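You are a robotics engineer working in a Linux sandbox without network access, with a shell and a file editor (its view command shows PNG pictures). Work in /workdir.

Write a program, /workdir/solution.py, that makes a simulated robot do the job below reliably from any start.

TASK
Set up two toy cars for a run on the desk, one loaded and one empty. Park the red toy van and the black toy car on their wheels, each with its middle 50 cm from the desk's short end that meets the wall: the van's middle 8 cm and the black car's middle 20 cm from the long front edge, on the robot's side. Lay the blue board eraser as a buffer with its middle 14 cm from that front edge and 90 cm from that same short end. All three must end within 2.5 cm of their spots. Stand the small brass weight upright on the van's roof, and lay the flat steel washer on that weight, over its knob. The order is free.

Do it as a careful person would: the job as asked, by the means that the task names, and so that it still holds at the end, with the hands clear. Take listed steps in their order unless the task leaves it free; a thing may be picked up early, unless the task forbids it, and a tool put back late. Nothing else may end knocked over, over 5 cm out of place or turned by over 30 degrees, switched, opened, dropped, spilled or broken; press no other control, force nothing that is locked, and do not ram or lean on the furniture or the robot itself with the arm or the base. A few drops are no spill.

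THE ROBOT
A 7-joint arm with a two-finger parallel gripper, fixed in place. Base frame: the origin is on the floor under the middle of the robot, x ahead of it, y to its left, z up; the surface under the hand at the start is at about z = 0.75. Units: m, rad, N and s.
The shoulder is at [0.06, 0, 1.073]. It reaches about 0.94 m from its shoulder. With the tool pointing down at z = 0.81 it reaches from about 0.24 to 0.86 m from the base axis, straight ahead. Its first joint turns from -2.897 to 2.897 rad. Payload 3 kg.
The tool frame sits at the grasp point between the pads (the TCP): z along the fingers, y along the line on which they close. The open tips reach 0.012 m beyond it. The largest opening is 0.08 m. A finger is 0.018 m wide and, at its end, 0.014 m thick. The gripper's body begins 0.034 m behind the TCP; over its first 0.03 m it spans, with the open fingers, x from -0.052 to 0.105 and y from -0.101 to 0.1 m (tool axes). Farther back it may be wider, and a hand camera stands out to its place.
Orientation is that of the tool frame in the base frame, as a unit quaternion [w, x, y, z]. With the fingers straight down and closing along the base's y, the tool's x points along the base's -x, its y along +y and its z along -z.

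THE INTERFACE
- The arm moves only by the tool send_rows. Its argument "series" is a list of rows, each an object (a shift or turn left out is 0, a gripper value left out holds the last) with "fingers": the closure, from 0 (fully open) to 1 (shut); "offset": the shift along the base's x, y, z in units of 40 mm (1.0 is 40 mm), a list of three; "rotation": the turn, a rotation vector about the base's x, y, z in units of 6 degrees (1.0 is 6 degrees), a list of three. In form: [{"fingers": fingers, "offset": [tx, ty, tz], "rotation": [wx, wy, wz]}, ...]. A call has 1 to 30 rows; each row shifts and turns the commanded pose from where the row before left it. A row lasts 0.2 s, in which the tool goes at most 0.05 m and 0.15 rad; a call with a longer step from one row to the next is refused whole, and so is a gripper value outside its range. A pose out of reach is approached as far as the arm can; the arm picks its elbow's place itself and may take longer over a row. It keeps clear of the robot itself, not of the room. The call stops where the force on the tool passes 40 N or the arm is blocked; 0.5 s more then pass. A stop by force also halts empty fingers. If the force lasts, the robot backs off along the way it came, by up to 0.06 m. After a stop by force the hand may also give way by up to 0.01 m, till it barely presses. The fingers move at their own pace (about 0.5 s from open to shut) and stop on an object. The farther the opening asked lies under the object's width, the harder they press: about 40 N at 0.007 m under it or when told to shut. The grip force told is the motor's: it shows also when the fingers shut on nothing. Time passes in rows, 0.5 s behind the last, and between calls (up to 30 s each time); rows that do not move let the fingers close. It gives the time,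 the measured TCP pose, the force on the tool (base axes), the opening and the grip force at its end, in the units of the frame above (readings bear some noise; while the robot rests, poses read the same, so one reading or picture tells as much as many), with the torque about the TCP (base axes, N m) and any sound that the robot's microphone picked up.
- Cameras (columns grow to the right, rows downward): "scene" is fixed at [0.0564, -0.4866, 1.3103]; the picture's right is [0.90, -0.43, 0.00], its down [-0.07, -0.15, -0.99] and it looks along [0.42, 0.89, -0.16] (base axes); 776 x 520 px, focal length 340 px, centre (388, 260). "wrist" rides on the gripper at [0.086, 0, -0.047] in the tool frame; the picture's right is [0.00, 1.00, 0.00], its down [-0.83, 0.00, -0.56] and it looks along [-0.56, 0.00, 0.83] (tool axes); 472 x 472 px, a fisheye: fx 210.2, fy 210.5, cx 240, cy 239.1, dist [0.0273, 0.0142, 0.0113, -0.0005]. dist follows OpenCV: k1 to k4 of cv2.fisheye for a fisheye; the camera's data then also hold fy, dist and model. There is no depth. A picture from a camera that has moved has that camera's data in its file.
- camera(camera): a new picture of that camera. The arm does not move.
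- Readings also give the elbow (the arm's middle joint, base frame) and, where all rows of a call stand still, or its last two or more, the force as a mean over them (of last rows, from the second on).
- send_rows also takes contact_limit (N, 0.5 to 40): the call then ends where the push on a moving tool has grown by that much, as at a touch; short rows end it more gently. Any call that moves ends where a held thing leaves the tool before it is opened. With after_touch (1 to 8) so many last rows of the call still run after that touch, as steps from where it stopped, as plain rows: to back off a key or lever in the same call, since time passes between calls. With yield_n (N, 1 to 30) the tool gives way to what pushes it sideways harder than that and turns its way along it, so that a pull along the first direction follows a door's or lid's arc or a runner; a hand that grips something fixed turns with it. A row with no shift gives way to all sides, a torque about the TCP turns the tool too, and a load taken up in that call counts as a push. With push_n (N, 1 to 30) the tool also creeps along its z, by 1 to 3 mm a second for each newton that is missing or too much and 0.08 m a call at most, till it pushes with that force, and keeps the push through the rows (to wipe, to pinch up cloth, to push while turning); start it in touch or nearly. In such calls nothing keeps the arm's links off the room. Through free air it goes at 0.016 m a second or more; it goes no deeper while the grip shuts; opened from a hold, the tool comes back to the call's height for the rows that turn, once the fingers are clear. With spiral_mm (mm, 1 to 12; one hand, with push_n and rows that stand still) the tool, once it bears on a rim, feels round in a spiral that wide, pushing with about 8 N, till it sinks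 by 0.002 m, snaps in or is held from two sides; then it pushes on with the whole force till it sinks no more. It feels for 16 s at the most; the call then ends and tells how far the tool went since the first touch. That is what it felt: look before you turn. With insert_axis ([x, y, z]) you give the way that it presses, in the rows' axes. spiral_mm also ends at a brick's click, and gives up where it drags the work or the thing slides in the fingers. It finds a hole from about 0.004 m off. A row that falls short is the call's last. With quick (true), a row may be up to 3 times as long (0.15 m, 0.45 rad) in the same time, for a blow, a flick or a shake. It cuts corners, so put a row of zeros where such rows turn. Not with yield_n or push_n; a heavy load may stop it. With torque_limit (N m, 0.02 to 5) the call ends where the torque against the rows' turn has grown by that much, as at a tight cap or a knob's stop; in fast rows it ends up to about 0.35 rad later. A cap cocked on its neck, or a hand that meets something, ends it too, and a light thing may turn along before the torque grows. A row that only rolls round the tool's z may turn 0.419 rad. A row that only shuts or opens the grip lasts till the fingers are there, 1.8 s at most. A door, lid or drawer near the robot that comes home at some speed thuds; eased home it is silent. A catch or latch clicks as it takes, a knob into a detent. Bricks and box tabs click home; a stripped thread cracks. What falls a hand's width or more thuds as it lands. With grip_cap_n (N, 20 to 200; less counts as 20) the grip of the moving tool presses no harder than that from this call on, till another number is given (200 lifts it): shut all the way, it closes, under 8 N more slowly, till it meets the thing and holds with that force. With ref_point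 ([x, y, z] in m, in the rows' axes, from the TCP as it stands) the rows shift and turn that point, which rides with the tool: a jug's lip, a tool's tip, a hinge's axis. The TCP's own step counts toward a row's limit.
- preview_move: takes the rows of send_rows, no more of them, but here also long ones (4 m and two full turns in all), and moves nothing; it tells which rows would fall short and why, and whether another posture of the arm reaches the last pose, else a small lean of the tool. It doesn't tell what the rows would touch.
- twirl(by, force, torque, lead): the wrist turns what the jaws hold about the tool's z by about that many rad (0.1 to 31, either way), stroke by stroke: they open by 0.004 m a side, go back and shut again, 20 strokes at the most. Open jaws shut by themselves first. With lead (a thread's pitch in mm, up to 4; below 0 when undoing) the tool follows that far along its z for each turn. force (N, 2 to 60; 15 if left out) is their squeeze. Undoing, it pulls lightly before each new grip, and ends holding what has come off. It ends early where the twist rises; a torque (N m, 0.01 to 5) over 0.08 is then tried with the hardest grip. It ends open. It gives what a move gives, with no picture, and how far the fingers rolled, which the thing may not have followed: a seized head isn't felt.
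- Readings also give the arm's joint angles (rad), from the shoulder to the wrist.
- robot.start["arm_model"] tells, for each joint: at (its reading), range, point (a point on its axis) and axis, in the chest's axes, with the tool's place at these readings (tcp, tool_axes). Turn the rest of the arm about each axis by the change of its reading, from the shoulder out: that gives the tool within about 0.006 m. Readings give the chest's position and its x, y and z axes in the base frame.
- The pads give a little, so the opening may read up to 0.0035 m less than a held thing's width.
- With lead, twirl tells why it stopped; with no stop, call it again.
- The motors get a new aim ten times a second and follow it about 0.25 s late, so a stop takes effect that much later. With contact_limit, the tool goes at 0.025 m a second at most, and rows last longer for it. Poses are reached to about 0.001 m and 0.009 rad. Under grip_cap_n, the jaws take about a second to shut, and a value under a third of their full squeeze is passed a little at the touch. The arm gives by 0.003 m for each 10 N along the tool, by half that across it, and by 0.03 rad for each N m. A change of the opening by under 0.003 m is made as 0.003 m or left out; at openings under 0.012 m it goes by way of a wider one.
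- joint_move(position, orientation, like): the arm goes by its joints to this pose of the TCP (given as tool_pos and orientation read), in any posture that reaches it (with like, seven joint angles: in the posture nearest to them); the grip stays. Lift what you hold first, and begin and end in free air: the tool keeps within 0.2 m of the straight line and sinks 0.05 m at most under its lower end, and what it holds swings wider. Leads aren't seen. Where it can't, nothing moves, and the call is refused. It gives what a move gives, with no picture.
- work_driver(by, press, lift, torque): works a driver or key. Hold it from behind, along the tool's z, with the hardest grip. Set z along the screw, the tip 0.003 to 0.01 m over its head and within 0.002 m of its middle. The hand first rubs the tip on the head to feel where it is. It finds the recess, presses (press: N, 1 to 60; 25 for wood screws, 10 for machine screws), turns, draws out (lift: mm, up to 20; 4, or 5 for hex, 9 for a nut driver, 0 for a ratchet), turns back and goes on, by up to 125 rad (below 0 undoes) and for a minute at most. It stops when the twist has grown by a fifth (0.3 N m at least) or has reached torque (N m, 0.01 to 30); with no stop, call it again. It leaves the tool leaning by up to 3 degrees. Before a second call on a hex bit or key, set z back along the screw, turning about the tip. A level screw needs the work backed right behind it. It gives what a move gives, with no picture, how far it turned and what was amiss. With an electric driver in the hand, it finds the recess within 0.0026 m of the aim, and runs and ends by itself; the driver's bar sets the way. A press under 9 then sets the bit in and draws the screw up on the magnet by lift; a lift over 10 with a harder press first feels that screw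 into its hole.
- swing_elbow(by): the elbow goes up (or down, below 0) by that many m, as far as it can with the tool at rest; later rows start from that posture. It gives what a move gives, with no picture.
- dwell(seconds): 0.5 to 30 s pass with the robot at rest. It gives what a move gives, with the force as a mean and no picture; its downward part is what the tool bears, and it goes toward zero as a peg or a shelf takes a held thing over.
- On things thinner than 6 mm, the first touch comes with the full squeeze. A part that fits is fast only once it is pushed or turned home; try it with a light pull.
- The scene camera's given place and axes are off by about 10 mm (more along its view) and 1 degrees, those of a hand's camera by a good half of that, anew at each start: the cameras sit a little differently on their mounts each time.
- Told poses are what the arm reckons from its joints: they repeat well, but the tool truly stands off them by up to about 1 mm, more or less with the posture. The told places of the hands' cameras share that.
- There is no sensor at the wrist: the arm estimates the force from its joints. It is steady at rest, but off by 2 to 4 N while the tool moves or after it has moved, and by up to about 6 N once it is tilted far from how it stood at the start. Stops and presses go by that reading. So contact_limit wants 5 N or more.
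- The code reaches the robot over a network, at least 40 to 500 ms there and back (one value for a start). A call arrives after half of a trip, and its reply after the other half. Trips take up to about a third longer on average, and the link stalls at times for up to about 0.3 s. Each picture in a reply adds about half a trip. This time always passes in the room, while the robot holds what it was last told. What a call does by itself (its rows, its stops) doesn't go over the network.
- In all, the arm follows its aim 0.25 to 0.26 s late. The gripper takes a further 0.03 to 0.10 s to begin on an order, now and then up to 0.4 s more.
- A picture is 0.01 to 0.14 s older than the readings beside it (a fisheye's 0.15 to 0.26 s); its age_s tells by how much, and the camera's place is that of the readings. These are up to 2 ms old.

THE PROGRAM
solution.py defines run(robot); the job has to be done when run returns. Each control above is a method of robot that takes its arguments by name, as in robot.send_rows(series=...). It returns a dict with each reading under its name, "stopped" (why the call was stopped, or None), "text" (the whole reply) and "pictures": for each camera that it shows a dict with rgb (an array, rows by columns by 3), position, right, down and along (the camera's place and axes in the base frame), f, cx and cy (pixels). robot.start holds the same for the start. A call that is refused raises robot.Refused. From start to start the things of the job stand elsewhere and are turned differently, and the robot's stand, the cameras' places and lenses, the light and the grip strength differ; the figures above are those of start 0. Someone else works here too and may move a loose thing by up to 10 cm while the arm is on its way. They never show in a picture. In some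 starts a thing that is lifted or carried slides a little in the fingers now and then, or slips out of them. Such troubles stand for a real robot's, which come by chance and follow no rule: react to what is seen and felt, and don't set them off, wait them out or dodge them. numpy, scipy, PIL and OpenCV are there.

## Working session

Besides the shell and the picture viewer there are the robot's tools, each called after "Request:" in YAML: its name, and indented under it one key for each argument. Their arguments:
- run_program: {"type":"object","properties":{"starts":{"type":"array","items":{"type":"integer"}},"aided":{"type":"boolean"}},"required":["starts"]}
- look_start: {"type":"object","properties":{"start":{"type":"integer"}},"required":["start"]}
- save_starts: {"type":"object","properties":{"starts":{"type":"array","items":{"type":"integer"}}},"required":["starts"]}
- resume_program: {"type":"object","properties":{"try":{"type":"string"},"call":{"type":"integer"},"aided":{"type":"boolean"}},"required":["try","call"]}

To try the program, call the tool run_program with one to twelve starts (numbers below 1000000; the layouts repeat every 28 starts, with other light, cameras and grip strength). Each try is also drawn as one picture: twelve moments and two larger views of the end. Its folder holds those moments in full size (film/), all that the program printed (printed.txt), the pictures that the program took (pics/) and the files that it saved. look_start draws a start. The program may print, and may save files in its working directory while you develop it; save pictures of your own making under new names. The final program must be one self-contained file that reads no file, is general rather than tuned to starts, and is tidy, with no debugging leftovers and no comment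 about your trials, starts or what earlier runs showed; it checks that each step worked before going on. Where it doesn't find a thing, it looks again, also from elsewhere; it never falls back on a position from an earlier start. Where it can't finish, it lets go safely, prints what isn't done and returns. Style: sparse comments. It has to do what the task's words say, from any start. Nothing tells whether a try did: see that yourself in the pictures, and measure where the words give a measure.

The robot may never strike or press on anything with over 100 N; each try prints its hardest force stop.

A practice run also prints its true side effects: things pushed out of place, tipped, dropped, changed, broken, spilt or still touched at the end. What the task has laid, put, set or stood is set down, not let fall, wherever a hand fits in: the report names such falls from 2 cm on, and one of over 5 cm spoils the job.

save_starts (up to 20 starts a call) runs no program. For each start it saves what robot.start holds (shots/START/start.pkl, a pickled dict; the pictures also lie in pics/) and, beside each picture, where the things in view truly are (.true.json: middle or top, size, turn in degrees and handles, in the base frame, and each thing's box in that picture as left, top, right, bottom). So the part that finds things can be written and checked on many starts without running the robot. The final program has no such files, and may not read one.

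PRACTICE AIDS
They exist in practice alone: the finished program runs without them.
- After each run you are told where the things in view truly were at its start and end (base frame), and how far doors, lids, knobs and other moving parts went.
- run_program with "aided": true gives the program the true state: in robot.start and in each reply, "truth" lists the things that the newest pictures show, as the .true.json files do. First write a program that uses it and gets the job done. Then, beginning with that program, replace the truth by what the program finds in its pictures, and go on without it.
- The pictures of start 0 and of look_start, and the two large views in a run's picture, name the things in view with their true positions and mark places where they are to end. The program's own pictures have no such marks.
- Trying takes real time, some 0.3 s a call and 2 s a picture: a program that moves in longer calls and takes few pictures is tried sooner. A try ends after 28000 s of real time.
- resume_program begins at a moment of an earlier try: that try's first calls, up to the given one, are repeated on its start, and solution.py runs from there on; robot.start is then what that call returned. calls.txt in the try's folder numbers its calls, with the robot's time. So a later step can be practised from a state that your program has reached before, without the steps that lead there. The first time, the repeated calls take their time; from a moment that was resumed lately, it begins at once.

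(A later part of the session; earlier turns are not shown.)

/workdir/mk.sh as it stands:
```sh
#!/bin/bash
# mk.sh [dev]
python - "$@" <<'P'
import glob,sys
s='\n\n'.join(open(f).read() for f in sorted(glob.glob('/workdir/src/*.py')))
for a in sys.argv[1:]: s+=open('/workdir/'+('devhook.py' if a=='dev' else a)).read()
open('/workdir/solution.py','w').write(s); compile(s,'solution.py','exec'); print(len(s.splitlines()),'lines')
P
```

```bash
cd /workdir && cat src/g_job.py
```

```text
GOAL = {VAN: (0.50, 0.08, 0), CAR: (0.50, 0.20, 0), ERASER: (0.90, 0.14, 90)}
ORDER = (VAN, ERASER, CAR, WEIGHT, WASHER)
BEARERS = {WEIGHT: {VAN}, WASHER: {VAN, WEIGHT}}
SURE = {VAN: 0.22, CAR: 0.33, ERASER: 0.3, WEIGHT: 0.28, WASHER: 0.25}
CLEAR_FIT = 0.33
TIP_HEIGHT = {VAN: 0.0035, CAR: 0.003, ERASER: 0.005, WEIGHT: 0.002, WASHER: 0.0}
ROOF = -0.011
SHOULDER = 0.0093
CRUISE = 0.975
TRIES = 10
# Where the camera stands for the survey: u, v and yaw from the front edge's direction.
SURVEY = ((0.33, 0.20, 110), (0.47, 0.03, 90), (0.55, 0.30, 240), (0.70, 0.03, 90), (0.72, 0.20, 15), (0.92, 0.22, 90),
          (0.95, 0.03, 90), (1.12, 0.03, 70), (1.20, 0.15, 180), (1.00, 0.36, 225), (0.82, 0.38, 255))


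def camera_over(xy, z, yaw, tilt=0.0):
    """The tool pose that puts the camera at this place."""
    return np.r_[np.r_[xy, z] - attitude(yaw, tilt) @ LENS, yaw, tilt]


def tip_depth(tilt):
    return TIP * np.cos(np.radians(tilt)) + 0.009 * abs(np.sin(np.radians(tilt)))


def usable_yaw(yaw, xy):
    return wrap(yaw, bearing(xy) + 45)


def grip_options(thing, square, on_rim):
    """Ways to set the hand on a thing, as cost, yaw, tilt, slide along the hand's heading and width gripped."""
    width = SIZE[thing.name][1]
    if thing.name not in ROUND:
        slides = np.array([0, -1, 1, -2, 2, -3, 3]) * (0.013 if thing.name == ERASER else 0.008)
        ways = [(tilt / 30 + 60 * abs(slide) + 2 * (abs(slide) > 0.2 * SIZE[thing.name][0]), thing.yaw + turn, tilt, slide, width)
                for turn in (0, 180) for tilt in (0.0, 20.0, 30.0, 40.0, 50.0) for slide in slides]
        if thing.name != ERASER:
            ways += [(5 + tilt / 30, thing.yaw + turn, tilt, 0.0, SIZE[thing.name][0]) for turn in (90, 270) for tilt in (0.0, 30.0)]
    elif thing.name == WEIGHT and thing.lean > 45:
        away = bearing(-thing.axes[:, 2])
        ways = [(0, away, -15.0, -0.001, width), (1.5, away, -8.0, -0.002, width)]
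        ways += [(5, away + turn, 0.0, slide, width) for turn in (0, 90, 180, 270) for slide in (0, -0.005, 0.005)]
    else:
        yaws = bearing(thing.axes[:, 2]) + np.array([0, 180, -20, 160, 20, 200]) if thing.lean > 15 else square + np.arange(-180, 180, 15)
        stances = [(0.0, slide) for slide in (0, -0.003, 0.003, -0.006, 0.006)] + [(-8.0, 0.003), (-16.0, 0.003)]
        ways = [(on_rim * 3 * abs(np.sin(np.radians(yaw - square))) + 400 * abs(slide) - tilt / 16, yaw, tilt, slide, width)
                for yaw in yaws for tilt, slide in stances]
    return [(cost + abs(wrap(yaw - square)) / 150, yaw, *rest) for cost, yaw, *rest in ways]


class Job:
    def __init__(self, robot):
        self.arm = Arm(robot)
        self.things = {}
        self.done = set()
        self.handled = None
        self.desk = self.room = None

    # Looking

    def overlook(self, xy, yaw):
        """A picture from cruising height, as nearly over `xy` as the arm reaches."""
        pose = camera_over(xy, CRUISE - LENS[2], usable_yaw(yaw, xy))
        pose[3] = np.clip(pose[3], bearing(pose) - 112, bearing(pose) + 202)
        while strain(pose[:3], *pose[3:]) > 0:
            pose[:2] += 0.01 * heading(bearing(pose)) * np.sign(0.55 - np.linalg.norm(pose[:2]))
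        self.arm.move(np.r_[self.arm.place[:2], max(CRUISE, self.arm.place[2]), self.arm.pose[3:]], step=0.025)
        self.arm.move(pose)
        self.arm.raise_elbow()
        return self.arm.look()

    def find_desk(self):
        views = [self.arm.look(self.arm.robot.start["pictures"]["wrist"])]
        for turn in (0, 60, -60, 120):
            if turn:
                views.append(self.overlook(0.45 * heading(bearing(self.arm.place)), turn))
            yaw, distance, strength = find_front_edge(views)
            if strength > 0.4:
                break
        else:
            raise Mishap("the desk's front edge was not found")
        views = []
        for along in (-0.15, -0.32, -0.45, -0.56):
            views.append(self.overlook(along * heading(yaw) + (distance + 0.08) * heading(yaw + 90), yaw + 180))
            end, strength = find_end(views, yaw, distance)
            if strength > 0.45 and along - end < 0.36:
                self.desk = Desk(end * heading(yaw) + distance * heading(yaw + 90), yaw)
                return views
        raise Mishap("the desk's end at the wall was not found")

    def survey(self):
        return [self.overlook(self.desk.point(u, v), self.desk.yaw + yaw) for u, v, yaw in SURVEY]

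    def learn_desk(self):
        views = self.find_desk() + self.survey()
        points = grid(self.desk.point(0.7, 0.2), 0.65, 0.22, 0.001, self.desk.yaw)
        calibrate(views, points, 0.001, self.desk.coords(points)[..., 1] > 0.045)
        for view in views:
            view.clear = view.find_clear()
        yaw, distance, _ = find_front_edge(views, (self.desk.yaw, self.desk.corner @ self.desk.axes[1]))
        end = find_end(views, yaw, distance)[0]
        # The rounded edges turn dark a little inside the outline.
        self.desk = Desk((end - 0.009) * heading(yaw) + (distance - 0.0015) * heading(yaw + 90), yaw)
        self.room = Room(self.desk, views)
        for name in ORDER:
            if self.note(self.search(name, views)):
                self.room.erase(self.things[name])

    def others(self, *names):
        return [thing for name, thing in self.things.items() if name not in names]

    def riders(self, name):
        return [thing.name for thing in self.others(name) if name == VAN and thing.aloft and is_over(self.things.get(VAN), thing.xy)]

    def beside(self, name):
        return self.others(name, *self.riders(name))

    def note(self, thing):
        """Remember a thing's pose, if there is one; what rides on it has gone along."""
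        if thing:
            old = self.things.get(thing.name)
            if old and np.abs(thing.points() - old.points()).max() > 0.005:
                for name in self.riders(thing.name):
                    self.things[name] = Thing(name, thing.place + thing.axes @ ((self.things[name].place - old.place) @ old.axes))
                    self.done.discard(name)
            self.things[thing.name] = thing
        return thing

    def search(self, name, views, near=None, reach=0.17):
        """The thing as the pictures show it, roughly, or None."""
        centre, size = (self.desk.point(0.75, 0.26), (0.75, 0.3)) if near is None else (near, (reach + 0.05,) * 2)
        points = grid(centre, *size, 0.002, self.desk.yaw)
        allowed = (self.desk.coords(points) > 0.005).all(-1)
        if near is not None:
            allowed &= np.linalg.norm(points - near, axis=-1) < reach
        leads = [spot(name, views, points, allowed)]
        van = self.things.get(VAN)
        if name in ROUND and van and (near is None or is_over(van, near, reach)):
            roof = grid(van.xy, 0.06, 0.06, 0.001, self.desk.yaw)
            leads += [spot(name, views, roof, np.linalg.norm(roof - van.xy, axis=-1) < 0.035, TOP + SIZE[VAN][2] + up)
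                      for up in {0, SHOULDER * (name == WASHER)}]
        lead = best_of(leads)
        return lead if lead.score > SURE[name] else None

    def find(self, name):
        """Look near the thing's last place from two sides, then all over the desk."""
        self.done.discard(name)
        last = self.things.get(name)
        if last and self.note(self.search(name, [self.overlook(last.xy, self.desk.yaw + turn) for turn in (200, 70)], last.xy)):
            return
        if not self.note(self.search(name, self.survey())):
            self.things.pop(name, None)
            raise Mishap(f"the {name} was not found")

    def glance(self, name):
        """On the way to a thing, see that nothing along its route has been shifted."""
        u = (self.desk.coords(self.things[name].xy)[0] + GOAL.get(name, GOAL[VAN])[0]) / 2
        xy = self.desk.point(u, 0.14)
        view = self.overlook(xy, self.desk.yaw + 90)
        for thing in self.others(name, WASHER):
            shown = np.linalg.norm(thing.xy - xy) < 0.33 and view.sample(view.clear, thing.points()[None]).min() > 0.99
            if shown and not thing.aloft:
                seen = self.search(thing.name, [view], thing.xy, 0.05)
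                if not seen or seen.distance(thing) > 0.015:
                    self.find(thing.name)

    def travel(self, pose):
        """Take the empty hand to a pose: up as far as needed, across and down."""
        arm = self.arm
        way = np.linspace(arm.pose, pose, 25)
        way[:, 2] = z = max(arm.place[2], pose[2])
        points = np.array([p[:3] + hand_points(arm.opening) @ attitude(*p[3:]).T for p in way])
        z += max(0, self.room.lift(self.room.heights(self.others(), 0.012), points).max() + 0.01)
        far = np.linalg.norm(pose[:2] - arm.place[:2]) > 0.2
        z = CRUISE if far else min(z, CRUISE)
        if z > arm.place[2] + 0.002:
            arm.rise(z - arm.place[2], 0.02)
        arm.move(np.r_[pose[:2], z, pose[3:]], step=0.035 if far else 0.02)
        if z > 0.9:
            arm.raise_elbow()
        if z > pose[2] + 0.002:
            arm.move(pose, step=0.02)

    def is_free(self, pose, heights):
        points = pose[:3] + hand_points(0.08) @ attitude(*pose[3:]).T
        return strain(pose[:3], *pose[3:]) == 0 and self.room.lift(heights, points) < 0

    def look_down(self, thing, yaw, tilt=0.0, aside=0.0):
        """A close picture from over the thing, with the hand turned as nearly to `yaw` as there is room for."""
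        heights = self.room.heights(self.others(), 0.012)
        z = thing.place[2] + (0.1 if thing.name in ROUND else 0.14)
        options = [(abs(turn) + abs(lean - tilt) + 2000 * up + 2000 * back, yaw + turn, lean, up, back)
                   for turn in range(-180, 180, 15) for lean in {0.0, tilt, 30.0, 45.0}
                   for up in (0, 0.03, 0.06, 0.12) for back in (0, 0.03, 0.06)]
        for _, angle, lean, up, back in sorted(options):
            pose = camera_over(thing.xy - (back + aside) * heading(angle), z + up, usable_yaw(angle, thing.xy), lean)
            if self.is_free(pose, heights):
                self.travel(pose)
                return self.arm.look()
        raise Mishap(f"there is no way to look at the {thing.name}")

    def sight(self, guess, view):
        van, views = self.things.get(VAN), [view]
        if guess.name in ROUND and is_over(van, guess.xy, 0.014):
            van = fit(van, views, (0, 1, 3))
            if van.score < CLEAR_FIT:
                self.done.discard(VAN)
                raise Mishap(f"the {VAN} has moved")
            self.things[VAN] = van
            if guess.name == WASHER:
                views += [self.look_down(guess, van.yaw + turn, aside=0.07) for turn in (10, 180)]
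        thing = measure(guess, views, van)
        if thing.name == WASHER and thing.aloft and thing.lean < 14 and shows_brass(views, thing, 0.004):
            self.things[WEIGHT] = standing(WEIGHT, thing.xy, 0, TOP + SIZE[VAN][2])
        return thing

    def examine(self, name):
        """The thing's pose from a close look; it is searched for where it has gone."""
        for _ in range(5):
            if name not in self.things:
                self.find(name)
            guess = self.things[name]
            grasps = self.grasps(guess)
            view = self.look_down(guess, *(grasps[0][0][3:] if grasps else [self.desk.yaw + 90]))
            lead = self.search(name, [view], guess.xy, 0.06) or guess
            if lead.distance(guess) > 0.015:
                self.note(lead)
                continue
            thing = self.sight(lead, view)
            if thing.score > CLEAR_FIT:
                return self.note(thing)
            self.find(name)
        raise Mishap(f"the {name} could not be made out")

    # Handling

    def grasps(self, thing, ignore=None):
        """Ways to take the thing, the best first, each as (pose, opening, width gripped)."""
        name = thing.name
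        if name == WASHER:
            tips = max(TOP, thing.place[2] - 0.003)
        else:
            tips = TIP_HEIGHT[name] + (thing.points()[:, 2].min() if thing.aloft else TOP)
        others = self.others(name, ignore, *[WEIGHT] * (name == WASHER and thing.aloft))
        maps = [(price, self.room.heights(others, margin)) for price, margin in ((0, 0.012), (0.7, 0.008), (2, 0.004), (6, 0.0))]
        found = []
        for cost, yaw, tilt, slide, width in grip_options(thing, self.desk.yaw + 90, self.is_on_rim(thing)):
            yaw = usable_yaw(yaw, thing.xy)
            place = np.r_[thing.xy + (slide + 0.009 * np.sin(np.radians(tilt))) * heading(yaw), tips + tip_depth(tilt)]
            cost += 500 * strain(place, yaw, tilt)
            for tight, gap in ((0, 0.008), (0.6, 0.004)):
                opening = min(0.08, width + 2 * gap)
                points = place + hand_points(opening) @ attitude(yaw, tilt).T
                price = next((price for price, heights in maps if self.room.lift(heights, points) < 0), None)
                if price is not None and cost < 12:
                    found.append((cost + tight + price, np.r_[place, yaw, tilt], opening, width))
        return [option[1:] for option in sorted(found, key=lambda option: option[0])]

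    def is_on_rim(self, thing):
        return self.desk.coords(thing.xy)[1] < RIM + 0.006

    def is_still(self, thing, view):
        seen = fit(thing, [view], (0, 1))
        return seen.score > 0.15 and seen.distance(thing) < (0.012 if thing.name == WEIGHT else 0.007)

    def best_grasp(self, thing):
        grasps = self.grasps(thing)
        if not grasps:
            raise Mishap(f"there is no room to take the {thing.name}")
        return grasps[0]

    def pick(self, thing):
        arm, name = self.arm, thing.name
        pose, opening, width = self.best_grasp(thing)
        height = thing.points()[:, 2].max() - (pose[2] - tip_depth(pose[4]))
        self.travel(pose + [0, 0, height + 0.016, 0, 0])
        if name != WASHER and not thing.aloft and not self.is_still(thing, arm.look()):
            raise Mishap(f"the {name} has moved")
        self.handled = name
        self.done.discard(name)
        arm.grip(opening)
        arm.settle(pose + [0, 0, height + 0.006, 0, 0])
        # A washer on the desk is so flat that the tips have to feel for the top.
        feel = pose[2] - tip_depth(pose[4]) < TOP + 0.001
        touched = arm.lower(pose - [0, 0, 0.004, 0, 0], 0.0005) if feel else arm.lower(pose, 0.004, 7)
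        if touched and arm.place[2] > pose[2] + 0.002:
            raise Mishap("the fingers landed on something")
        if feel:
            arm.rise(0.0004)
        arm.grip(0)
        if not 0.65 * width < arm.opening < width + 0.002:
            raise Mishap(f"the fingers did not get the {name}")
        arm.load = arm.opening
        return Hold(thing, arm.pose, arm.opening)

    def route(self, hold, start, end):
        return self.room.route(self.beside(hold.name), hold.body(), start, end, hold.name in (VAN, CAR))

    def carry(self, hold, end):
        arm = self.arm
        poses = self.route(hold, arm.pose, end)
        try:
            arm.move(poses[0], step=0.006)
            arm.move(*poses[1:], step=0.01)
        finally:
            self.note(hold.below(arm.pose))

    def set_down(self, hold, pose):
        """Lower what is held till it is felt to rest, and let go."""
        arm = self.arm
        arm.settle(np.r_[pose[:2], arm.place[2], pose[3:]], 0.001)
        arm.lower(np.r_[pose[:2], hold.pose(pose[:2], TOP - 0.003, *pose[3:])[2:]])
        self.release(SIZE[hold.name][2] + 0.015)

    def release(self, rise):
        arm = self.arm
        arm.grip(arm.opening + 0.006)
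        arm.grip(arm.opening + 0.007)
        arm.rise(rise, 0.008)
        arm.grip(0.08)

    def let_go(self):
        """Set down whatever the fingers still hold, and take the hand up out of the way."""
        arm = self.arm
        arm.load = None
        if arm.shut and arm.opening > 0.003:
            arm.lower(np.r_[arm.place[:2], TOP + tip_depth(arm.tilt), arm.pose[3:]], 0.0015)
            arm.grip(arm.opening + 0.014)
        arm.follow([np.r_[arm.place[:2], max(arm.place[2], TOP + 0.075), arm.pose[3:]]], 0.01)
        arm.grip(0.08)

    # The steps of the job

    def at_goal(self, name):
        u, v, yaw = GOAL[name]
        return standing(name, self.desk.point(u, v), self.desk.yaw + yaw)

    def is_placed(self, thing, within=0.012):
        if thing.name in GOAL:
            return thing.distance(self.at_goal(thing.name)) < within
        van, weight = self.things.get(VAN), self.things.get(WEIGHT)
        if not van or not weight or thing.lean > 14:
            return False
        off = np.abs((thing.xy - van.xy) @ van.axes[:2, :2] - [ROOF, 0])
        if thing.name == WEIGHT:
            return all(off < [0.008, 0.0035])
        level = TOP + SIZE[VAN][2] + SHOULDER + 0.002
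        return all(off < [0.012, 0.007]) and thing.distance(weight) < 0.004 and abs(thing.place[2] - level) < 0.003

    def check(self, name, within=0.012):
        """Look closely at a thing and note whether it is where it belongs."""
        self.done.discard(name)
        thing = self.examine(name)
        if self.is_placed(thing, within):
            self.done |= {name, WEIGHT} if name == WASHER else {name}
        return thing

    def destination(self, hold, start):
        """The tool pose that rests what was taken at `start` where it belongs."""
        name, tilt = hold.name, start[4]
        if name in GOAL:
            goal = self.at_goal(name)
            turns = wrap(goal.yaw - hold.below(start).yaw) + 180 * np.arange(-2, 3)
            backward = (name == VAN) * 100 * np.array([0, 1, 0, 1, 0])
            costs = np.abs(turns) + backward + [1e5 * strain(goal.place, start[3] + turn, tilt) for turn in turns]
            return hold.pose(goal.xy, TOP, start[3] + turns[costs.argmin()], tilt)
        van, roof = self.things[VAN], TOP + SIZE[VAN][2]
        yaw = wrap(van.yaw + 90, self.desk.yaw + 90, 180)
        if name == WEIGHT:
            return hold.pose(van.xy + ROOF * heading(van.yaw), roof, yaw, tilt)
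        # The roof falls toward the rear, and the knob leans with it.
        return hold.pose(self.things[WEIGHT].xy - 0.0004 * heading(van.yaw), roof + SIZE[WEIGHT][2] + 0.003, yaw, tilt)

    def crowding(self, thing):
        """Another thing that leaves the fingers no room to take this one."""
        if self.grasps(thing):
            return None
        return next((other for other in self.beside(thing.name) if self.grasps(thing, other.name)), None)

    def in_the_way(self, thing):
        """Another thing on this one's goal or in the lane to it, and that lane as a row of things."""
        room, name = self.room, thing.name
        start, _, width = self.best_grasp(thing)
        hold = Hold(thing, start, width)
        poses = self.route(hold, start, self.destination(hold, start))
        lane = [hold.below(pose) for pose in poses[::2]]
        for other in self.beside(name):
            if other.name not in self.done:
                on_goal = name in GOAL and (room.footprint(self.at_goal(name), 0.024) & room.footprint(other)).any()
                if on_goal or other.name != WASHER and self.is_flown_over(other, hold, start, poses):
                    return other, lane
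        return None, lane

    def is_flown_over(self, other, hold, start, poses):
        area = self.room.footprint(other)
        high = [pose for pose in poses if pose[2] > start[2] + CARRY + 0.004]
        return any(area[self.room.cells(pose[:3] + hold.points @ attitude(*pose[3:]).T)].any() for pose in high)

    def spare_pose(self, hold, lane):
        """The tool pose for the nearest bare place off the lane; a lying weight is turned upright in it."""
        room, arm, name = self.room, self.arm, hold.name
        lying = name == WEIGHT and hold.axes[0, 2] > 0.8
        tilt = 52.0 if lying else arm.tilt
        if name in GOAL:
            step = 90 if name == ERASER else 180
            yaws = arm.yaw + wrap(self.desk.yaw - hold.below(arm.pose).yaw) + np.arange(-360, 361, step)
        else:
            yaws = self.desk.yaw + np.array([0, 90, 135, 180] if lying else [90])
        taken = self.beside(name) + [self.at_goal(key) for key in GOAL] + list(lane)
        tight, roomy = (room.heights(taken, margin) for margin in (0.016, 0.032))
        places = grid(self.desk.point(0.7, 0.15), 0.5, 0.11, 0.01, self.desk.yaw).reshape(-1, 2)
        options = []
        for yaw in yaws:
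            pose = hold.pose(np.zeros(2), TOP, yaw, tilt)
            tcp = pose[:3] + lifted(places, 0.0)
            points = tcp[:, None] + hold.body(0.008) @ attitude(yaw, tilt).T
            inside = self.desk.coords(points[:, :len(hold.points)])[..., 1].min(1)
            price = np.linalg.norm(places - arm.place[:2], axis=1) + abs(yaw - arm.yaw) / 2000 + 0.06 * (room.lift(roomy, points) > 0)
            price += 3 * np.maximum(0.07 - inside, 0) * (name != ERASER)
            price[(room.lift(tight, points) > 0) | (inside < RIM + 0.006) | (strain(tcp, yaw, tilt) > 0)] = np.inf
            options.append((price.min(), np.r_[tcp[price.argmin()], yaw, tilt]))
        price, pose = min(options, key=lambda option: option[0])
        if price == np.inf:
            raise Mishap(f"there is no free place for the {name}")
        return pose

    def put_aside(self, hold, lane=()):
        pose = self.spare_pose(hold, lane)
        self.carry(hold, pose)
        if abs(pose[4] - self.arm.tilt) > 5:
            self.arm.move(pose + [0, 0, CARRY, 0, 0])
        self.set_down(hold, pose)

    def crown_weight(self, hold, pose):
        """Lower the washer over the knob, unless it has slid in the fingers or the weight has gone."""
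        arm = self.arm
        seat = hold.seat(arm.look())
        self.done.discard(WEIGHT)
        self.carry(hold, pose)
        view = arm.look()
        if np.linalg.norm(hold.seat(view) - seat) > 0.0012 or not shows_brass([view], self.things[WEIGHT], -0.001):
            return self.put_aside(hold)
        arm.lower(pose, 0.002)
        arm.settle(pose, 0.0004)
        arm.lower(pose - [0, 0, 0.009, 0, 0], 0.0007)
        self.things[WASHER] = standing(WASHER, self.things[WEIGHT].xy, 0, TOP + SIZE[VAN][2] + SHOULDER)
        self.release(0.018)

    def advance(self, name):
        """One try at bringing a thing to where it belongs."""
        if name in self.things and not self.things[name].aloft:
            self.glance(name)
        thing = self.check(name)
        if name in self.done:
            return
        if blocker := self.crowding(thing):
            return self.put_aside(self.pick(self.examine(blocker.name)))
        if thing.lean > 14 or name == WASHER and (thing.place[2] > TOP + 0.003 or self.is_on_rim(thing)):
            return self.put_aside(self.pick(thing))
        if not BEARERS.get(name, set()) <= self.done:
            return
        blocker, lane = self.in_the_way(thing)
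        if blocker:
            return self.put_aside(self.pick(self.examine(blocker.name)), lane)
        hold = self.pick(thing)
        pose = self.destination(hold, self.arm.pose)
        if name == WASHER:
            return self.crown_weight(hold, pose)
        self.carry(hold, pose)
        self.set_down(hold, pose)

    def next_step(self, tries):
        """A washer up on the van hides the weight, so it goes first; else each thing waits for what bears it."""
        if WASHER in self.riders(VAN) and WASHER not in self.done and tries[WASHER] < TRIES:
            return WASHER
        return next((name for name in ORDER if name not in self.done and tries[name] < TRIES
                     and BEARERS.get(name, set()) <= self.done), None)

    def attempt(self, step, name, *args):
        try:
            step(name, *args)
        except (Mishap, self.arm.robot.Refused) as trouble:
            print(f"{name}: {trouble}")
            self.let_go()

    def work(self):
        tries = dict.fromkeys(ORDER, 0)
        while self.next_step(tries):
            while name := self.next_step(tries):
                tries[name] += 1
                self.attempt(self.advance, name)
                if self.handled:
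                    self.attempt(self.check, self.handled)
                    self.handled = None
            for name in (ERASER, CAR, VAN, WASHER):
                if name in self.done:
                    self.done.discard(WEIGHT if name == WASHER else name)
                    self.attempt(self.check, name, 0.018)


def run(robot):
    job = Job(robot)
    try:
        job.learn_desk()
        job.work()
    except Exception as trouble:
        print(f"Stopped: {trouble}")
    job.let_go()
    job.arm.follow([np.r_[job.arm.place[:2], CRUISE, job.arm.pose[3:]]], 0.025)
    left = [name for name in ORDER if name not in job.done]
    print("Not done: " + ", ".join(left) if left else "Done.")
```

```bash
cd /workdir && cat devhook.py dev.py
```

```text
import sys as _sys, pickle as _pickle, traceback as _tb, time as _time
_real_run = run
_NAMES = {'red van':'red toy van','black car':'black toy car','eraser':'board eraser','brass weight':'twenty gram weight','washer':'washer'}
class _Spy:
    def __init__(s, robot):
        s._r = robot; s.start = robot.start; s.Refused = robot.Refused; s.log = []; s.T = {}; s.last = robot.start; s.n = 0; s.job = None; s.maxf = 0
        for t in robot.start.get('truth', []): s.T[t['name']] = t
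    def __getattr__(s, k):
        f = getattr(s._r, k)
        def g(**kw):
            r = f(**kw); s.n += 1
            for t in r.get('truth', []): s.T[t['name']] = t
            if k == 'camera':
                st = [x.name for x in _tb.extract_stack() if x.name in _TR]
                a = s.job.arm
                s.log.append(dict(tag='/'.join(st[-3:]), pic=r['pictures']['wrist'], truth=r.get('truth', []), all=dict(s.T), pos=s.last['tool_pos'], quat=s.last['orientation'], w=s.last['gripper_width'], yaw=a.yaw, tilt=a.tilt, call=s.n, t=s.last['time_s']))
            elif 'tool_pos' in r:
                s.last = r
                if r['stopped'] and 'as much as was asked' not in r['stopped']: print('      stop#%d' % s.n, r['stopped'][:90], r['tool_pos'], r['wrist_force'], r['gripper_width'])
                if 'out of reach' in r['text'] and k == 'send_rows': print('      REACH#%d' % s.n, r['tool_pos'], r['joint angles'])
                for key in r:
                    if 'sound' in key or 'hear' in key: print('      SOUND#%d' % s.n, r[key])
            return r
        return g
_TR = 'learn_desk survey find examine sight pick carry set_down release put_aside park load_van crown_weight let_go right recheck glance'.split()
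def _fmt(x):
    if isinstance(x, Thing):
        s = '%s(%.4f %.4f %.4f y%.0f l%.0f s%.2f)' % (x.name, *x.place, x.yaw, x.lean, x.score)
        T = _spy.T.get(_NAMES[x.name])
        if T: s += '[err %s y%.0f tl%d]' % (np.round((x.place - T['centre']) * 1000, 1), wrap(x.yaw - T['yaw']) * (x.name not in ROUND), T['tilt'])
        return s
    if isinstance(x, np.ndarray): return np.array2string(x, precision=4, suppress_small=True) if x.size < 7 else ''
    if isinstance(x, (list, tuple)): return '' if len(x) and isinstance(x[0], View) else '(' + ' '.join(map(_fmt, x[:3])) + ')'
    if isinstance(x, View): return ''
    if isinstance(x, Hold): return x.name
    return '%.4g' % x if isinstance(x, float) else str(x)
def _trace(k):
    f = getattr(Job, k)
    def g(self, *a, **kw):
        _spy.job = self; n = _spy.n
        try: r = f(self, *a, **kw)
        except Exception as e:
            print('  #%d-%d %s %s RAISED %r' % (n, _spy.n, k, _fmt(a[0]) if a else '', e)); raise
        r2 = r
        if isinstance(r, Hold): r2 = r.middle
        if k == 'is_still' and r or k == 'search' and r and len(a) > 2 and np.linalg.norm(r.xy - a[2]) < 0.015: return r
        print('  #%d-%d t%.0f p%d %s %s -> %s | %s w%.4f' % (n, _spy.n, _spy.last['time_s'], len(_spy.log), k, (a[0].name if isinstance(a[0], (Thing, Hold)) else _fmt(a[0])) if a else '', _fmt(r2), _fmt(self.arm.pose) if k in ('pick', 'carry', 'release') else '', self.arm.opening))
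        return r
    setattr(Job, k, g)
for _k in 'learn_desk search find sight pick carry release put_aside is_still'.split():
    if hasattr(Job, _k): _trace(_k)
_seat = Hold.seat
def _s2(self, view):
    r = _seat(self, view); T = _spy.T.get('washer'); print('      seat', np.round(r * 1000, 1), T and np.round((T['centre'] - view.tcp) @ view.tool * 1000, 1)); return r
Hold.seat = _s2
_lg = Job.let_go
def _l2(self):
    if _sys.exc_info()[0] not in (None, Mishap): print(_tb.format_exc())
    _lg(self)
Job.let_go = _l2
_wk = Job.work
def _w2(self):
    try: _wk(self)
    except Exception: print('  ' + _tb.format_exc().replace('\n', '\n  ')); raise
Job.work = _w2
_route = Room.route
def _r2(self, *a):
    W = _route(self, *a); uv = self.desk.coords(W[:, :2]); w = W - [0, 0, a[2][2], 0, 0]
    if 'in_the_way' in [x.name for x in _tb.extract_stack()]: return W
    print('      route', ' '.join('(%.2f %.2f h%.0f y%.0f)' % (*uv[i], w[i, 2] * 1000, w[i, 3]) for i in np.linspace(0, len(w) - 1, 7).astype(int)), 'maxlift %.0f n%d' % (w[:, 2].max() * 1000, (w[:, 2] > CARRY + 0.004).sum())); return W
Room.route = _r2
def run(robot):
    global _spy
    _spy = _Spy(robot); o = _sys.stdout; _sys.stdout = open('out.txt', 'w'); t = _time.process_time()
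    try: _real_run(_spy)
    except Exception: print(_tb.format_exc())
    finally:
        j = _spy.job
        _sys.stdout.close(); _sys.stdout = o
        if j is not None and j.desk is not None:
            _pickle.dump(dict(log=_spy.log, mount=j.arm.mount, shift=np.median(j.arm.shifts[:12], 0), desk=(j.desk.corner, j.desk.yaw), fixed=j.room and j.room.fixed), open('dev.pkl', 'wb'))
        L = open('out.txt').read().splitlines()
        print(' / '.join(l for l in L if not l.startswith(' '))[-300:], 't%.0f calls %d pics %d cpu %.0f' % (_spy.last['time_s'], _spy.n, len(_spy.log), _time.process_time() - t))
import pickle,cv2,numpy as np,glob
def load(r): return pickle.load(open(glob.glob(f'runs/{r}*/log.pkl')[0],'rb'))
def proj(p,X):
    d=(np.asarray(X,float)-p['position'])@np.array([p['right'],p['down'],p['along']]).T
    r=np.hypot(d[...,0],d[...,1]);t=np.arctan2(r,d[...,2]);k=p['dist'];t2=t*t
    s=t*(1+t2*(k[0]+t2*(k[1]+t2*(k[2]+t2*k[3]))))/np.maximum(r,1e-9)
    return np.stack([p['cx']+p['f']*s*d[...,0],p['cy']+p['fy']*s*d[...,1]],-1)
def crop(im,c,h,n=300): return cv2.resize(cv2.getRectSubPix(np.ascontiguousarray(im[:,:,::-1]),(2*h,2*h),(float(c[0]),float(c[1]))),(n,n),interpolation=cv2.INTER_CUBIC)
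def sheet(ims,k,f='tmp/w.png'):
    ims=list(ims)
    while len(ims)%k: ims.append(np.zeros_like(ims[0]))
    cv2.imwrite(f,np.vstack([np.hstack(ims[i:i+k]) for i in range(0,len(ims),k)]))
def deskframe(e):
    D=e['all']['oak desk']; a=np.radians(D['yaw']);v=np.array([np.cos(a),np.sin(a)]);u=np.array([np.sin(a),-np.cos(a)])
    return np.array(D['centre'][:2])-v*D['size'][0]/2-u*D['size'][1]/2,u,v
def src(*names):
    g={}
    exec(''.join(open(f).read()+'\n\n' for f in sorted(glob.glob('src/*.py'))),g); return g
def mkview(S,e,m): return S['View'](e['pic'],dict(tool_pos=e['pos'],orientation=e['quat'],gripper_width=e['w']),m,e.get('shift',np.zeros(3)))
import os
def runs(pat='00[589]*'):
    for d in sorted(glob.glob('runs/'+pat)):
        r=os.path.basename(d); f=glob.glob(f'tmp/mount_{r}.pkl') or glob.glob(f'tmp/mount_{r[:3]}.pkl')
        if os.path.exists(d+'/log.pkl') and f:
            L=pickle.load(open(d+'/log.pkl','rb'))
            from scipy.spatial.transform import Rotation
            sh=np.median([e['pos']+Rotation.from_quat(np.roll(e['quat'],-1)).apply([0.0857,0,-0.0467])-e['pic']['position'] for e in L[:13]],0)
            for e in L: e['shift']=sh
            yield r,L,pickle.load(open(f[0],'rb'))
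NAMES={'red van':'red toy van','black car':'black toy car','eraser':'board eraser','brass weight':'twenty gram weight','washer':'washer'}
np.set_printoptions(suppress=True,precision=2,linewidth=200)
def overlay(S,v,things,h=None,n=300,cue=None):
    c=v.project(things[0].place)
    if h is None: h=int(max(np.abs(v.project(p)-c).max() for _,p in things[0].parts())*1.35)+3
    src=v.rgb if cue is None else np.dstack([cue*255]*3)
    im=crop(np.clip(src,0,255).astype(np.uint8),c,h,n)
    for t,col in zip(things,((0,255,0),(255,0,255),(255,255,0))):
        for _,p in t.parts():
            q=cv2.convexHull(v.project(p))[:,0]; q=((q-c+h-0.5+0.5)*n/(2*h)-0.5)
            for a,b in zip(q,np.roll(q,1,0)):
                for s in np.arange(0,1,8/max(8,np.linalg.norm(a-b))): cv2.circle(im,tuple(int(x) for x in a+(b-a)*s),1,col,-1)
    return im
def truthing(S,n,T): return S['standing'](n,T['centre'][:2],T['yaw'],T['foot_top_z'][0] if T['foot_top_z'][0]>0.76 else 0.75)
def devruns(pat):
    for d in sorted(glob.glob('runs/'+pat)):
        if os.path.exists(d+'/dev.pkl'):
            D=pickle.load(open(d+'/dev.pkl','rb'))
            for e in D['log']: e['shift']=D['shift']
            yield os.path.basename(d),D
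def heat(H,K=2):
    im=cv2.applyColorMap(np.clip(H/0.2*255,0,255).astype(np.uint8),cv2.COLORMAP_JET); im[H<0]=255
    return cv2.resize(im,None,fx=K,fy=K,interpolation=cv2.INTER_NEAREST)[::-1].copy()
def surveys(pat='0*'):
    for r,L,m in runs('009*'):
        c,u,v=deskframe(L[0]); yield r,[e for e in L if e['tag']=='survey'],m,c
    for r,D in devruns(pat): yield r,[e for e in D['log'] if e['tag'].startswith('learn')],D['mount'],D['desk'][0]
```

```bash
cd /workdir && ./mk.sh dev
```

```text
1346 lines
```

Request:
run_program:
  starts: [0,4,5,7]
  aided: true

```text
start 0: the program ran to its end; ended at 565 s after 299 calls; force stops 0; side effects: none; picture: runs/013_start0/film.png
truly, at the start (base frame, m): red toy van middle [0.663, 0.165, 0.764], turned 45.0 degrees; oak desk middle [0.787, 0.313, 0.375], turned 45.0 degrees; black toy car middle [0.833, 0.302, 0.762], turned -17.0 degrees; board eraser middle [0.54, 0.136, 0.764], turned 45.0 degrees; twenty gram weight middle [0.575, 0.04, 0.758], turned 24.0 degrees; washer middle [0.719, -0.035, 0.751], turned -76.0 degrees; microphone mute key middle [0.575, 0.44, 0.925], slid to -0.0 (shut 0.0, open 0.002); microphone head middle [0.575, 0.44, 0.87], turned to -0.0 degrees (shut 0.0, open 35.0); portable drive middle [0.742, 0.265, 0.761], turned 124.0 degrees; blue toy car middle [0.685, 0.349, 0.762], turned -56.0 degrees; desk microphone middle [0.575, 0.44, 0.8], turned 45.0 degrees
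truly, at the end (base frame, m): red toy van middle [0.282, 0.396, 0.764], turned -45.0 degrees; oak desk middle [0.787, 0.313, 0.375], turned 45.0 degrees; black toy car middle [0.368, 0.48, 0.762], turned -46.0 degrees; board eraser middle [0.607, 0.154, 0.764], turned 45.0 degrees; twenty gram weight middle [0.275, 0.406, 0.782], turned 105.0 degrees; washer middle [0.274, 0.406, 0.785], turned -60.0 degrees; microphone head middle [0.575, 0.44, 0.87], turned to -0.0 degrees (shut 0.0, open 35.0); kit leaflet middle [0.478, 0.563, 0.751], its own corners [[0.489, 0.473, 0.75], [0.567, 0.543, 0.751], [0.468, 0.653, 0.75], [0.39, 0.583, 0.75]], 100% lying open; desk microphone middle [0.575, 0.44, 0.8], turned 45.0 degrees; phone home key middle [0.468, 0.68, 0.761], slid to -0.0 (shut 0.0, open 0.002); open bead bag middle [0.335, 0.782, 0.759]; top right desk drawer middle [0.508, 0.373, 0.614], slid to 0.0 (shut 0.0, open 0.4); pen middle [0.524, 0.711, 0.765], turned 48.0 degrees
truly, parts that move: microphone mute key slides from 0 (shut) to 2 (open) mm: -0 at the start, -0 to -0 on the way, -0 at the end; microphone head turns from 0 (shut) to 35 (open) degrees: -0 at the start, -0 to -0 on the way, -0 at the end; top left desk drawer slides from 0 (shut) to 400 (open) mm: 0 at the start, 0 to 0 on the way, 0 at the end; phone home key slides from 0 (shut) to 2 (open) mm: -0 at the start, -0 to -0 on the way, -0 at the end; monitor screen turns from 0 (shut) to 15 (open) degrees: -0 at the start, -0 to -0 on the way, -0 at the end; top right desk drawer slides from 0 (shut) to 400 (open) mm: 0 at the start, 0 to 0 on the way, 0 at the end; red van rear left wheel turns from 0 (shut) to 360 (open) degrees: 0 at the start, -8.8 to 0 on the way, -8.8 at the end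; monitor power key slides from 0 (shut) to 2 (open) mm: -0 at the start, -0 to -0 on the way, -0 at the end
eraser: the eraser has moved / black car: it slipped from the fingers / brass weight: it slipped from the fingers / Done. t564 calls 299 pics 66 cpu 53

start 4: the program ran to its end; ended at 709 s after 334 calls; force stops 0; side effects: none; picture: runs/013_start4/film.png
truly, at the start (base frame, m): red toy van middle [0.629, 0.224, 0.764], turned 45.0 degrees; oak desk middle [0.752, 0.349, 0.375], turned 45.0 degrees; black toy car middle [0.792, 0.318, 0.762], turned -17.0 degrees; board eraser middle [0.521, 0.324, 0.764], turned 45.0 degrees; twenty gram weight middle [0.407, 0.301, 0.758], turned -59.0 degrees; washer middle [0.607, 0.015, 0.751], turned 22.0 degrees; microphone mute key middle [0.54, 0.476, 0.925], slid to -0.0 (shut 0.0, open 0.002); microphone head middle [0.54, 0.476, 0.87], turned to -0.0 degrees (shut 0.0, open 35.0); blue toy car middle [0.649, 0.384, 0.762], turned -56.0 degrees; desk microphone middle [0.54, 0.476, 0.8], turned 45.0 degrees; portable drive middle [0.707, 0.3, 0.761], turned 124.0 degrees
truly, at the end (base frame, m): red toy van middle [0.248, 0.432, 0.764], turned -45.0 degrees; oak desk middle [0.752, 0.349, 0.375], turned 45.0 degrees; black toy car middle [0.335, 0.519, 0.762], turned -47.0 degrees; board eraser middle [0.573, 0.191, 0.764], turned 44.0 degrees; twenty gram weight middle [0.24, 0.442, 0.782], turned -60.0 degrees; washer middle [0.238, 0.443, 0.785], turned 33.0 degrees; microphone head middle [0.54, 0.476, 0.87], turned to -0.0 degrees (shut 0.0, open 35.0); kit leaflet middle [0.443, 0.598, 0.751], its own corners [[0.453, 0.508, 0.75], [0.531, 0.578, 0.751], [0.432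, 0.688, 0.75], [0.354, 0.618, 0.75]], 100% lying open; desk microphone middle [0.54, 0.476, 0.8], turned 45.0 degrees; phone home key middle [0.433, 0.716, 0.761], slid to -0.0 (shut 0.0, open 0.002); open bead bag middle [0.3, 0.818, 0.759]; top right desk drawer middle [0.472, 0.408, 0.614], slid to 0.0 (shut 0.0, open 0.4); pen middle [0.489, 0.746, 0.765], turned 48.0 degrees
truly, parts that move: microphone mute key slides from 0 (shut) to 2 (open) mm: -0 at the start, -0 to -0 on the way, -0 at the end; microphone head turns from 0 (shut) to 35 (open) degrees: -0 at the start, -0 to -0 on the way, -0 at the end; phone home key slides from 0 (shut) to 2 (open) mm: -0 at the start, -0 to -0 on the way, -0 at the end; top left desk drawer slides from 0 (shut) to 400 (open) mm: 0 at the start, 0 to 0 on the way, 0 at the end; monitor screen turns from 0 (shut) to 15 (open) degrees: -0 at the start, -0 to -0 on the way, -0 at the end; top right desk drawer slides from 0 (shut) to 400 (open) mm: 0 at the start, 0 to 0 on the way, 0 at the end; red van rear left wheel turns from 0 (shut) to 360 (open) degrees: 0 at the start, -6.7 to 0 on the way, -6.7 at the end; red van front left wheel turns from 0 (shut) to 360 (open) degrees: 0 at the start, -3.3 to 0.4 on the way, -3.3 at the end
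washer: the fingers did not get the washer / Done. t708 calls 334 pics 71 cpu 62

start 5: the program ran to its end; ended at 661 s after 301 calls; force stops 0; side effects: none; picture: runs/013_start5/film.png
truly, at the start (base frame, m): red toy van middle [0.643, 0.223, 0.764], turned 45.0 degrees; oak desk middle [0.752, 0.349, 0.375], turned 45.0 degrees; black toy car middle [0.792, 0.318, 0.762], turned -17.0 degrees; board eraser middle [0.383, 0.423, 0.764], turned 45.0 degrees; twenty gram weight middle [0.523, 0.393, 0.758], turned -150.0 degrees; washer middle [0.647, 0.005, 0.751], turned -27.0 degrees; microphone mute key middle [0.54, 0.476, 0.925], slid to -0.0 (shut 0.0, open 0.002); microphone head middle [0.54, 0.476, 0.87], turned to -0.0 degrees (shut 0.0, open 35.0); desk microphone middle [0.54, 0.476, 0.8], turned 45.0 degrees; kit leaflet middle [0.443, 0.598, 0.751], its own corners [[0.453, 0.508, 0.75], [0.531, 0.578, 0.751], [0.432, 0.688, 0.75], [0.354, 0.618, 0.75]], 100% lying open; blue toy car middle [0.649, 0.384, 0.762], turned -56.0 degrees; white bottle cap middle [0.654, 0.513, 0.76], turned 45.0 degrees; microphone cord middle [0.617, 0.61, 0.781]; phone home key middle [0.433, 0.716, 0.761], slid to -0.0 (shut 0.0, open 0.002); top right desk drawer middle [0.472, 0.408, 0.614], slid to 0.0 (shut 0.0, open 0.4); paper scrap middle [0.663, 0.592, 0.751], its own corners [[0.644, 0.561, 0.751], [0.698, 0.586, 0.751], [0.681, 0.622, 0.751], [0.627, 0.597, 0.75]], 100% lying open
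truly, at the end (base frame, m): red toy van middle [0.248, 0.432, 0.764], turned -46.0 degrees; oak desk middle [0.752, 0.349, 0.375], turned 45.0 degrees; black toy car middle [0.336, 0.516, 0.762], turned -45.0 degrees; board eraser middle [0.572, 0.189, 0.764], turned 44.0 degrees; twenty gram weight middle [0.237, 0.44, 0.782], turned -149.0 degrees; washer middle [0.236, 0.44, 0.785], turned -27.0 degrees; black car front right wheel middle [0.346, 0.492, 0.756], turned to -137.1 degrees (shut 0.0, open 360.0); microphone head middle [0.54, 0.476, 0.87], turned to -0.0 degrees (shut 0.0, open 35.0); kit leaflet middle [0.443, 0.598, 0.751], its own corners [[0.453, 0.508, 0.75], [0.531, 0.578, 0.751], [0.432, 0.688, 0.75], [0.354, 0.618, 0.75]], 100% lying open; desk microphone middle [0.54, 0.476, 0.8], turned 45.0 degrees; phone home key middle [0.433, 0.716, 0.761], slid to -0.0 (shut 0.0, open 0.002); open bead bag middle [0.3, 0.818, 0.759]; top right desk drawer middle [0.472, 0.408, 0.614], slid to 0.0 (shut 0.0, open 0.4); pen middle [0.489, 0.746, 0.765], turned 48.0 degrees
truly, parts that move: microphone mute key slides from 0 (shut) to 2 (open) mm: -0 at the start, -0 to -0 on the way, -0 at the end; microphone head turns from 0 (shut) to 35 (open) degrees: -0 at the start, -0 to -0 on the way, -0 at the end; phone home key slides from 0 (shut) to 2 (open) mm: -0 at the start, -0 to -0 on the way, -0 at the end; top right desk drawer slides from 0 (shut) to 400 (open) mm: 0 at the start, 0 to 0 on the way, 0 at the end; top left desk drawer slides from 0 (shut) to 400 (open) mm: 0 at the start, 0 to 0 on the way, 0 at the end; monitor screen turns from 0 (shut) to 15 (open) degrees: -0 at the start, -0 to -0 on the way, -0 at the end; red van rear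 left wheel turns from 0 (shut) to 360 (open) degrees: 0 at the start, -3626.6 to 0 on the way, -3626.6 at the end; monitor power key slides from 0 (shut) to 2 (open) mm: -0 at the start, -0 to -0 on the way, -0 at the end
black car: it slipped from the fingers / brass weight: the brass weight has moved / Done. t661 calls 301 pics 63 cpu 55

start 7: the program ran to its end; ended at 577 s after 304 calls; force stops 0; side effects: none; picture: runs/013_start7/film.png
truly, at the start (base frame, m): red toy van middle [0.541, 0.091, 0.764], turned 45.0 degrees; oak desk middle [0.717, 0.314, 0.375], turned 45.0 degrees; black toy car middle [0.757, 0.283, 0.762], turned -17.0 degrees; board eraser middle [0.373, 0.215, 0.764], turned 45.0 degrees; twenty gram weight middle [0.441, 0.29, 0.758], turned -151.0 degrees; washer middle [0.566, 0.027, 0.751], turned 159.0 degrees; microphone mute key middle [0.504, 0.441, 0.925], slid to -0.0 (shut 0.0, open 0.002); microphone head middle [0.504, 0.441, 0.87], turned to -0.0 degrees (shut 0.0, open 35.0); kit leaflet middle [0.407, 0.563, 0.751], its own corners [[0.418, 0.473, 0.75], [0.496, 0.543, 0.751], [0.397, 0.653, 0.75], [0.319, 0.583, 0.75]], 100% lying open; desk microphone middle [0.504, 0.441, 0.8], turned 45.0 degrees; open bead bag middle [0.264, 0.783, 0.759]; top right desk drawer middle [0.437, 0.373, 0.614], slid to 0.0 (shut 0.0, open 0.4); pen middle [0.453, 0.711, 0.765], turned 48.0 degrees; mobile phone middle [0.444, 0.727, 0.755], turned 45.0 degrees; top left desk drawer middle [0.13, 0.68, 0.614], slid to 0.0 (shut 0.0, open 0.4); microphone cord middle [0.582, 0.574, 0.781]
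truly, at the end (base frame, m): red toy van middle [0.213, 0.396, 0.764], turned -45.0 degrees; oak desk middle [0.717, 0.314, 0.375], turned 45.0 degrees; black toy car middle [0.3, 0.482, 0.762], turned -45.0 degrees; board eraser middle [0.539, 0.156, 0.764], turned 45.0 degrees; twenty gram weight middle [0.204, 0.404, 0.782], turned -146.0 degrees; washer middle [0.203, 0.404, 0.785], turned 158.0 degrees; black car front right wheel middle [0.309, 0.458, 0.756], turned to -6.0 degrees (shut 0.0, open 360.0); microphone mute key middle [0.504, 0.441, 0.925], slid to -0.0 (shut 0.0, open 0.002); microphone head middle [0.504, 0.441, 0.87], turned to -0.0 degrees (shut 0.0, open 35.0); kit leaflet middle [0.407, 0.563, 0.751], its own corners [[0.418, 0.473, 0.75], [0.496, 0.543, 0.751], [0.397, 0.653, 0.75], [0.319, 0.583, 0.75]], 100% lying open; desk microphone middle [0.504, 0.441, 0.8], turned 45.0 degrees; phone home key middle [0.397, 0.68, 0.761], slid to -0.0 (shut 0.0, open 0.002); open bead bag middle [0.264, 0.783, 0.759]; top right desk drawer middle [0.437, 0.373, 0.614], slid to 0.0 (shut 0.0, open 0.4); pen middle [0.453, 0.711, 0.765], turned 48.0 degrees; top left desk drawer middle [0.13, 0.68, 0.614], slid to 0.0 (shut 0.0, open 0.4)
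truly, parts that move: microphone mute key slides from 0 (shut) to 2 (open) mm: -0 at the start, -0 to -0 on the way, -0 at the end; microphone head turns from 0 (shut) to 35 (open) degrees: -0 at the start, -0 to -0 on the way, -0 at the end; top right desk drawer slides from 0 (shut) to 400 (open) mm: 0 at the start, 0 to 0 on the way, 0 at the end; top left desk drawer slides from 0 (shut) to 400 (open) mm: 0 at the start, 0 to 0 on the way, 0 at the end; phone home key slides from 0 (shut) to 2 (open) mm: -0 at the start, -0 to -0 on the way, -0 at the end; monitor screen turns from 0 (shut) to 15 (open) degrees: -0 at the start, -0 to -0 on the way, -0 at the end; red van front left wheel turns from 0 (shut) to 360 (open) degrees: 0 at the start, -1041.9 to 0 on the way, -1040.1 at the end; red van rear left wheel turns from 0 (shut) to 360 (open) degrees: 0 at the start, -1522.1 to 0 on the way, -1520.3 at the end
red van: the brass weight has moved / red van: it slipped from the fingers / Done. t577 calls 304 pics 62 cpu 51
```

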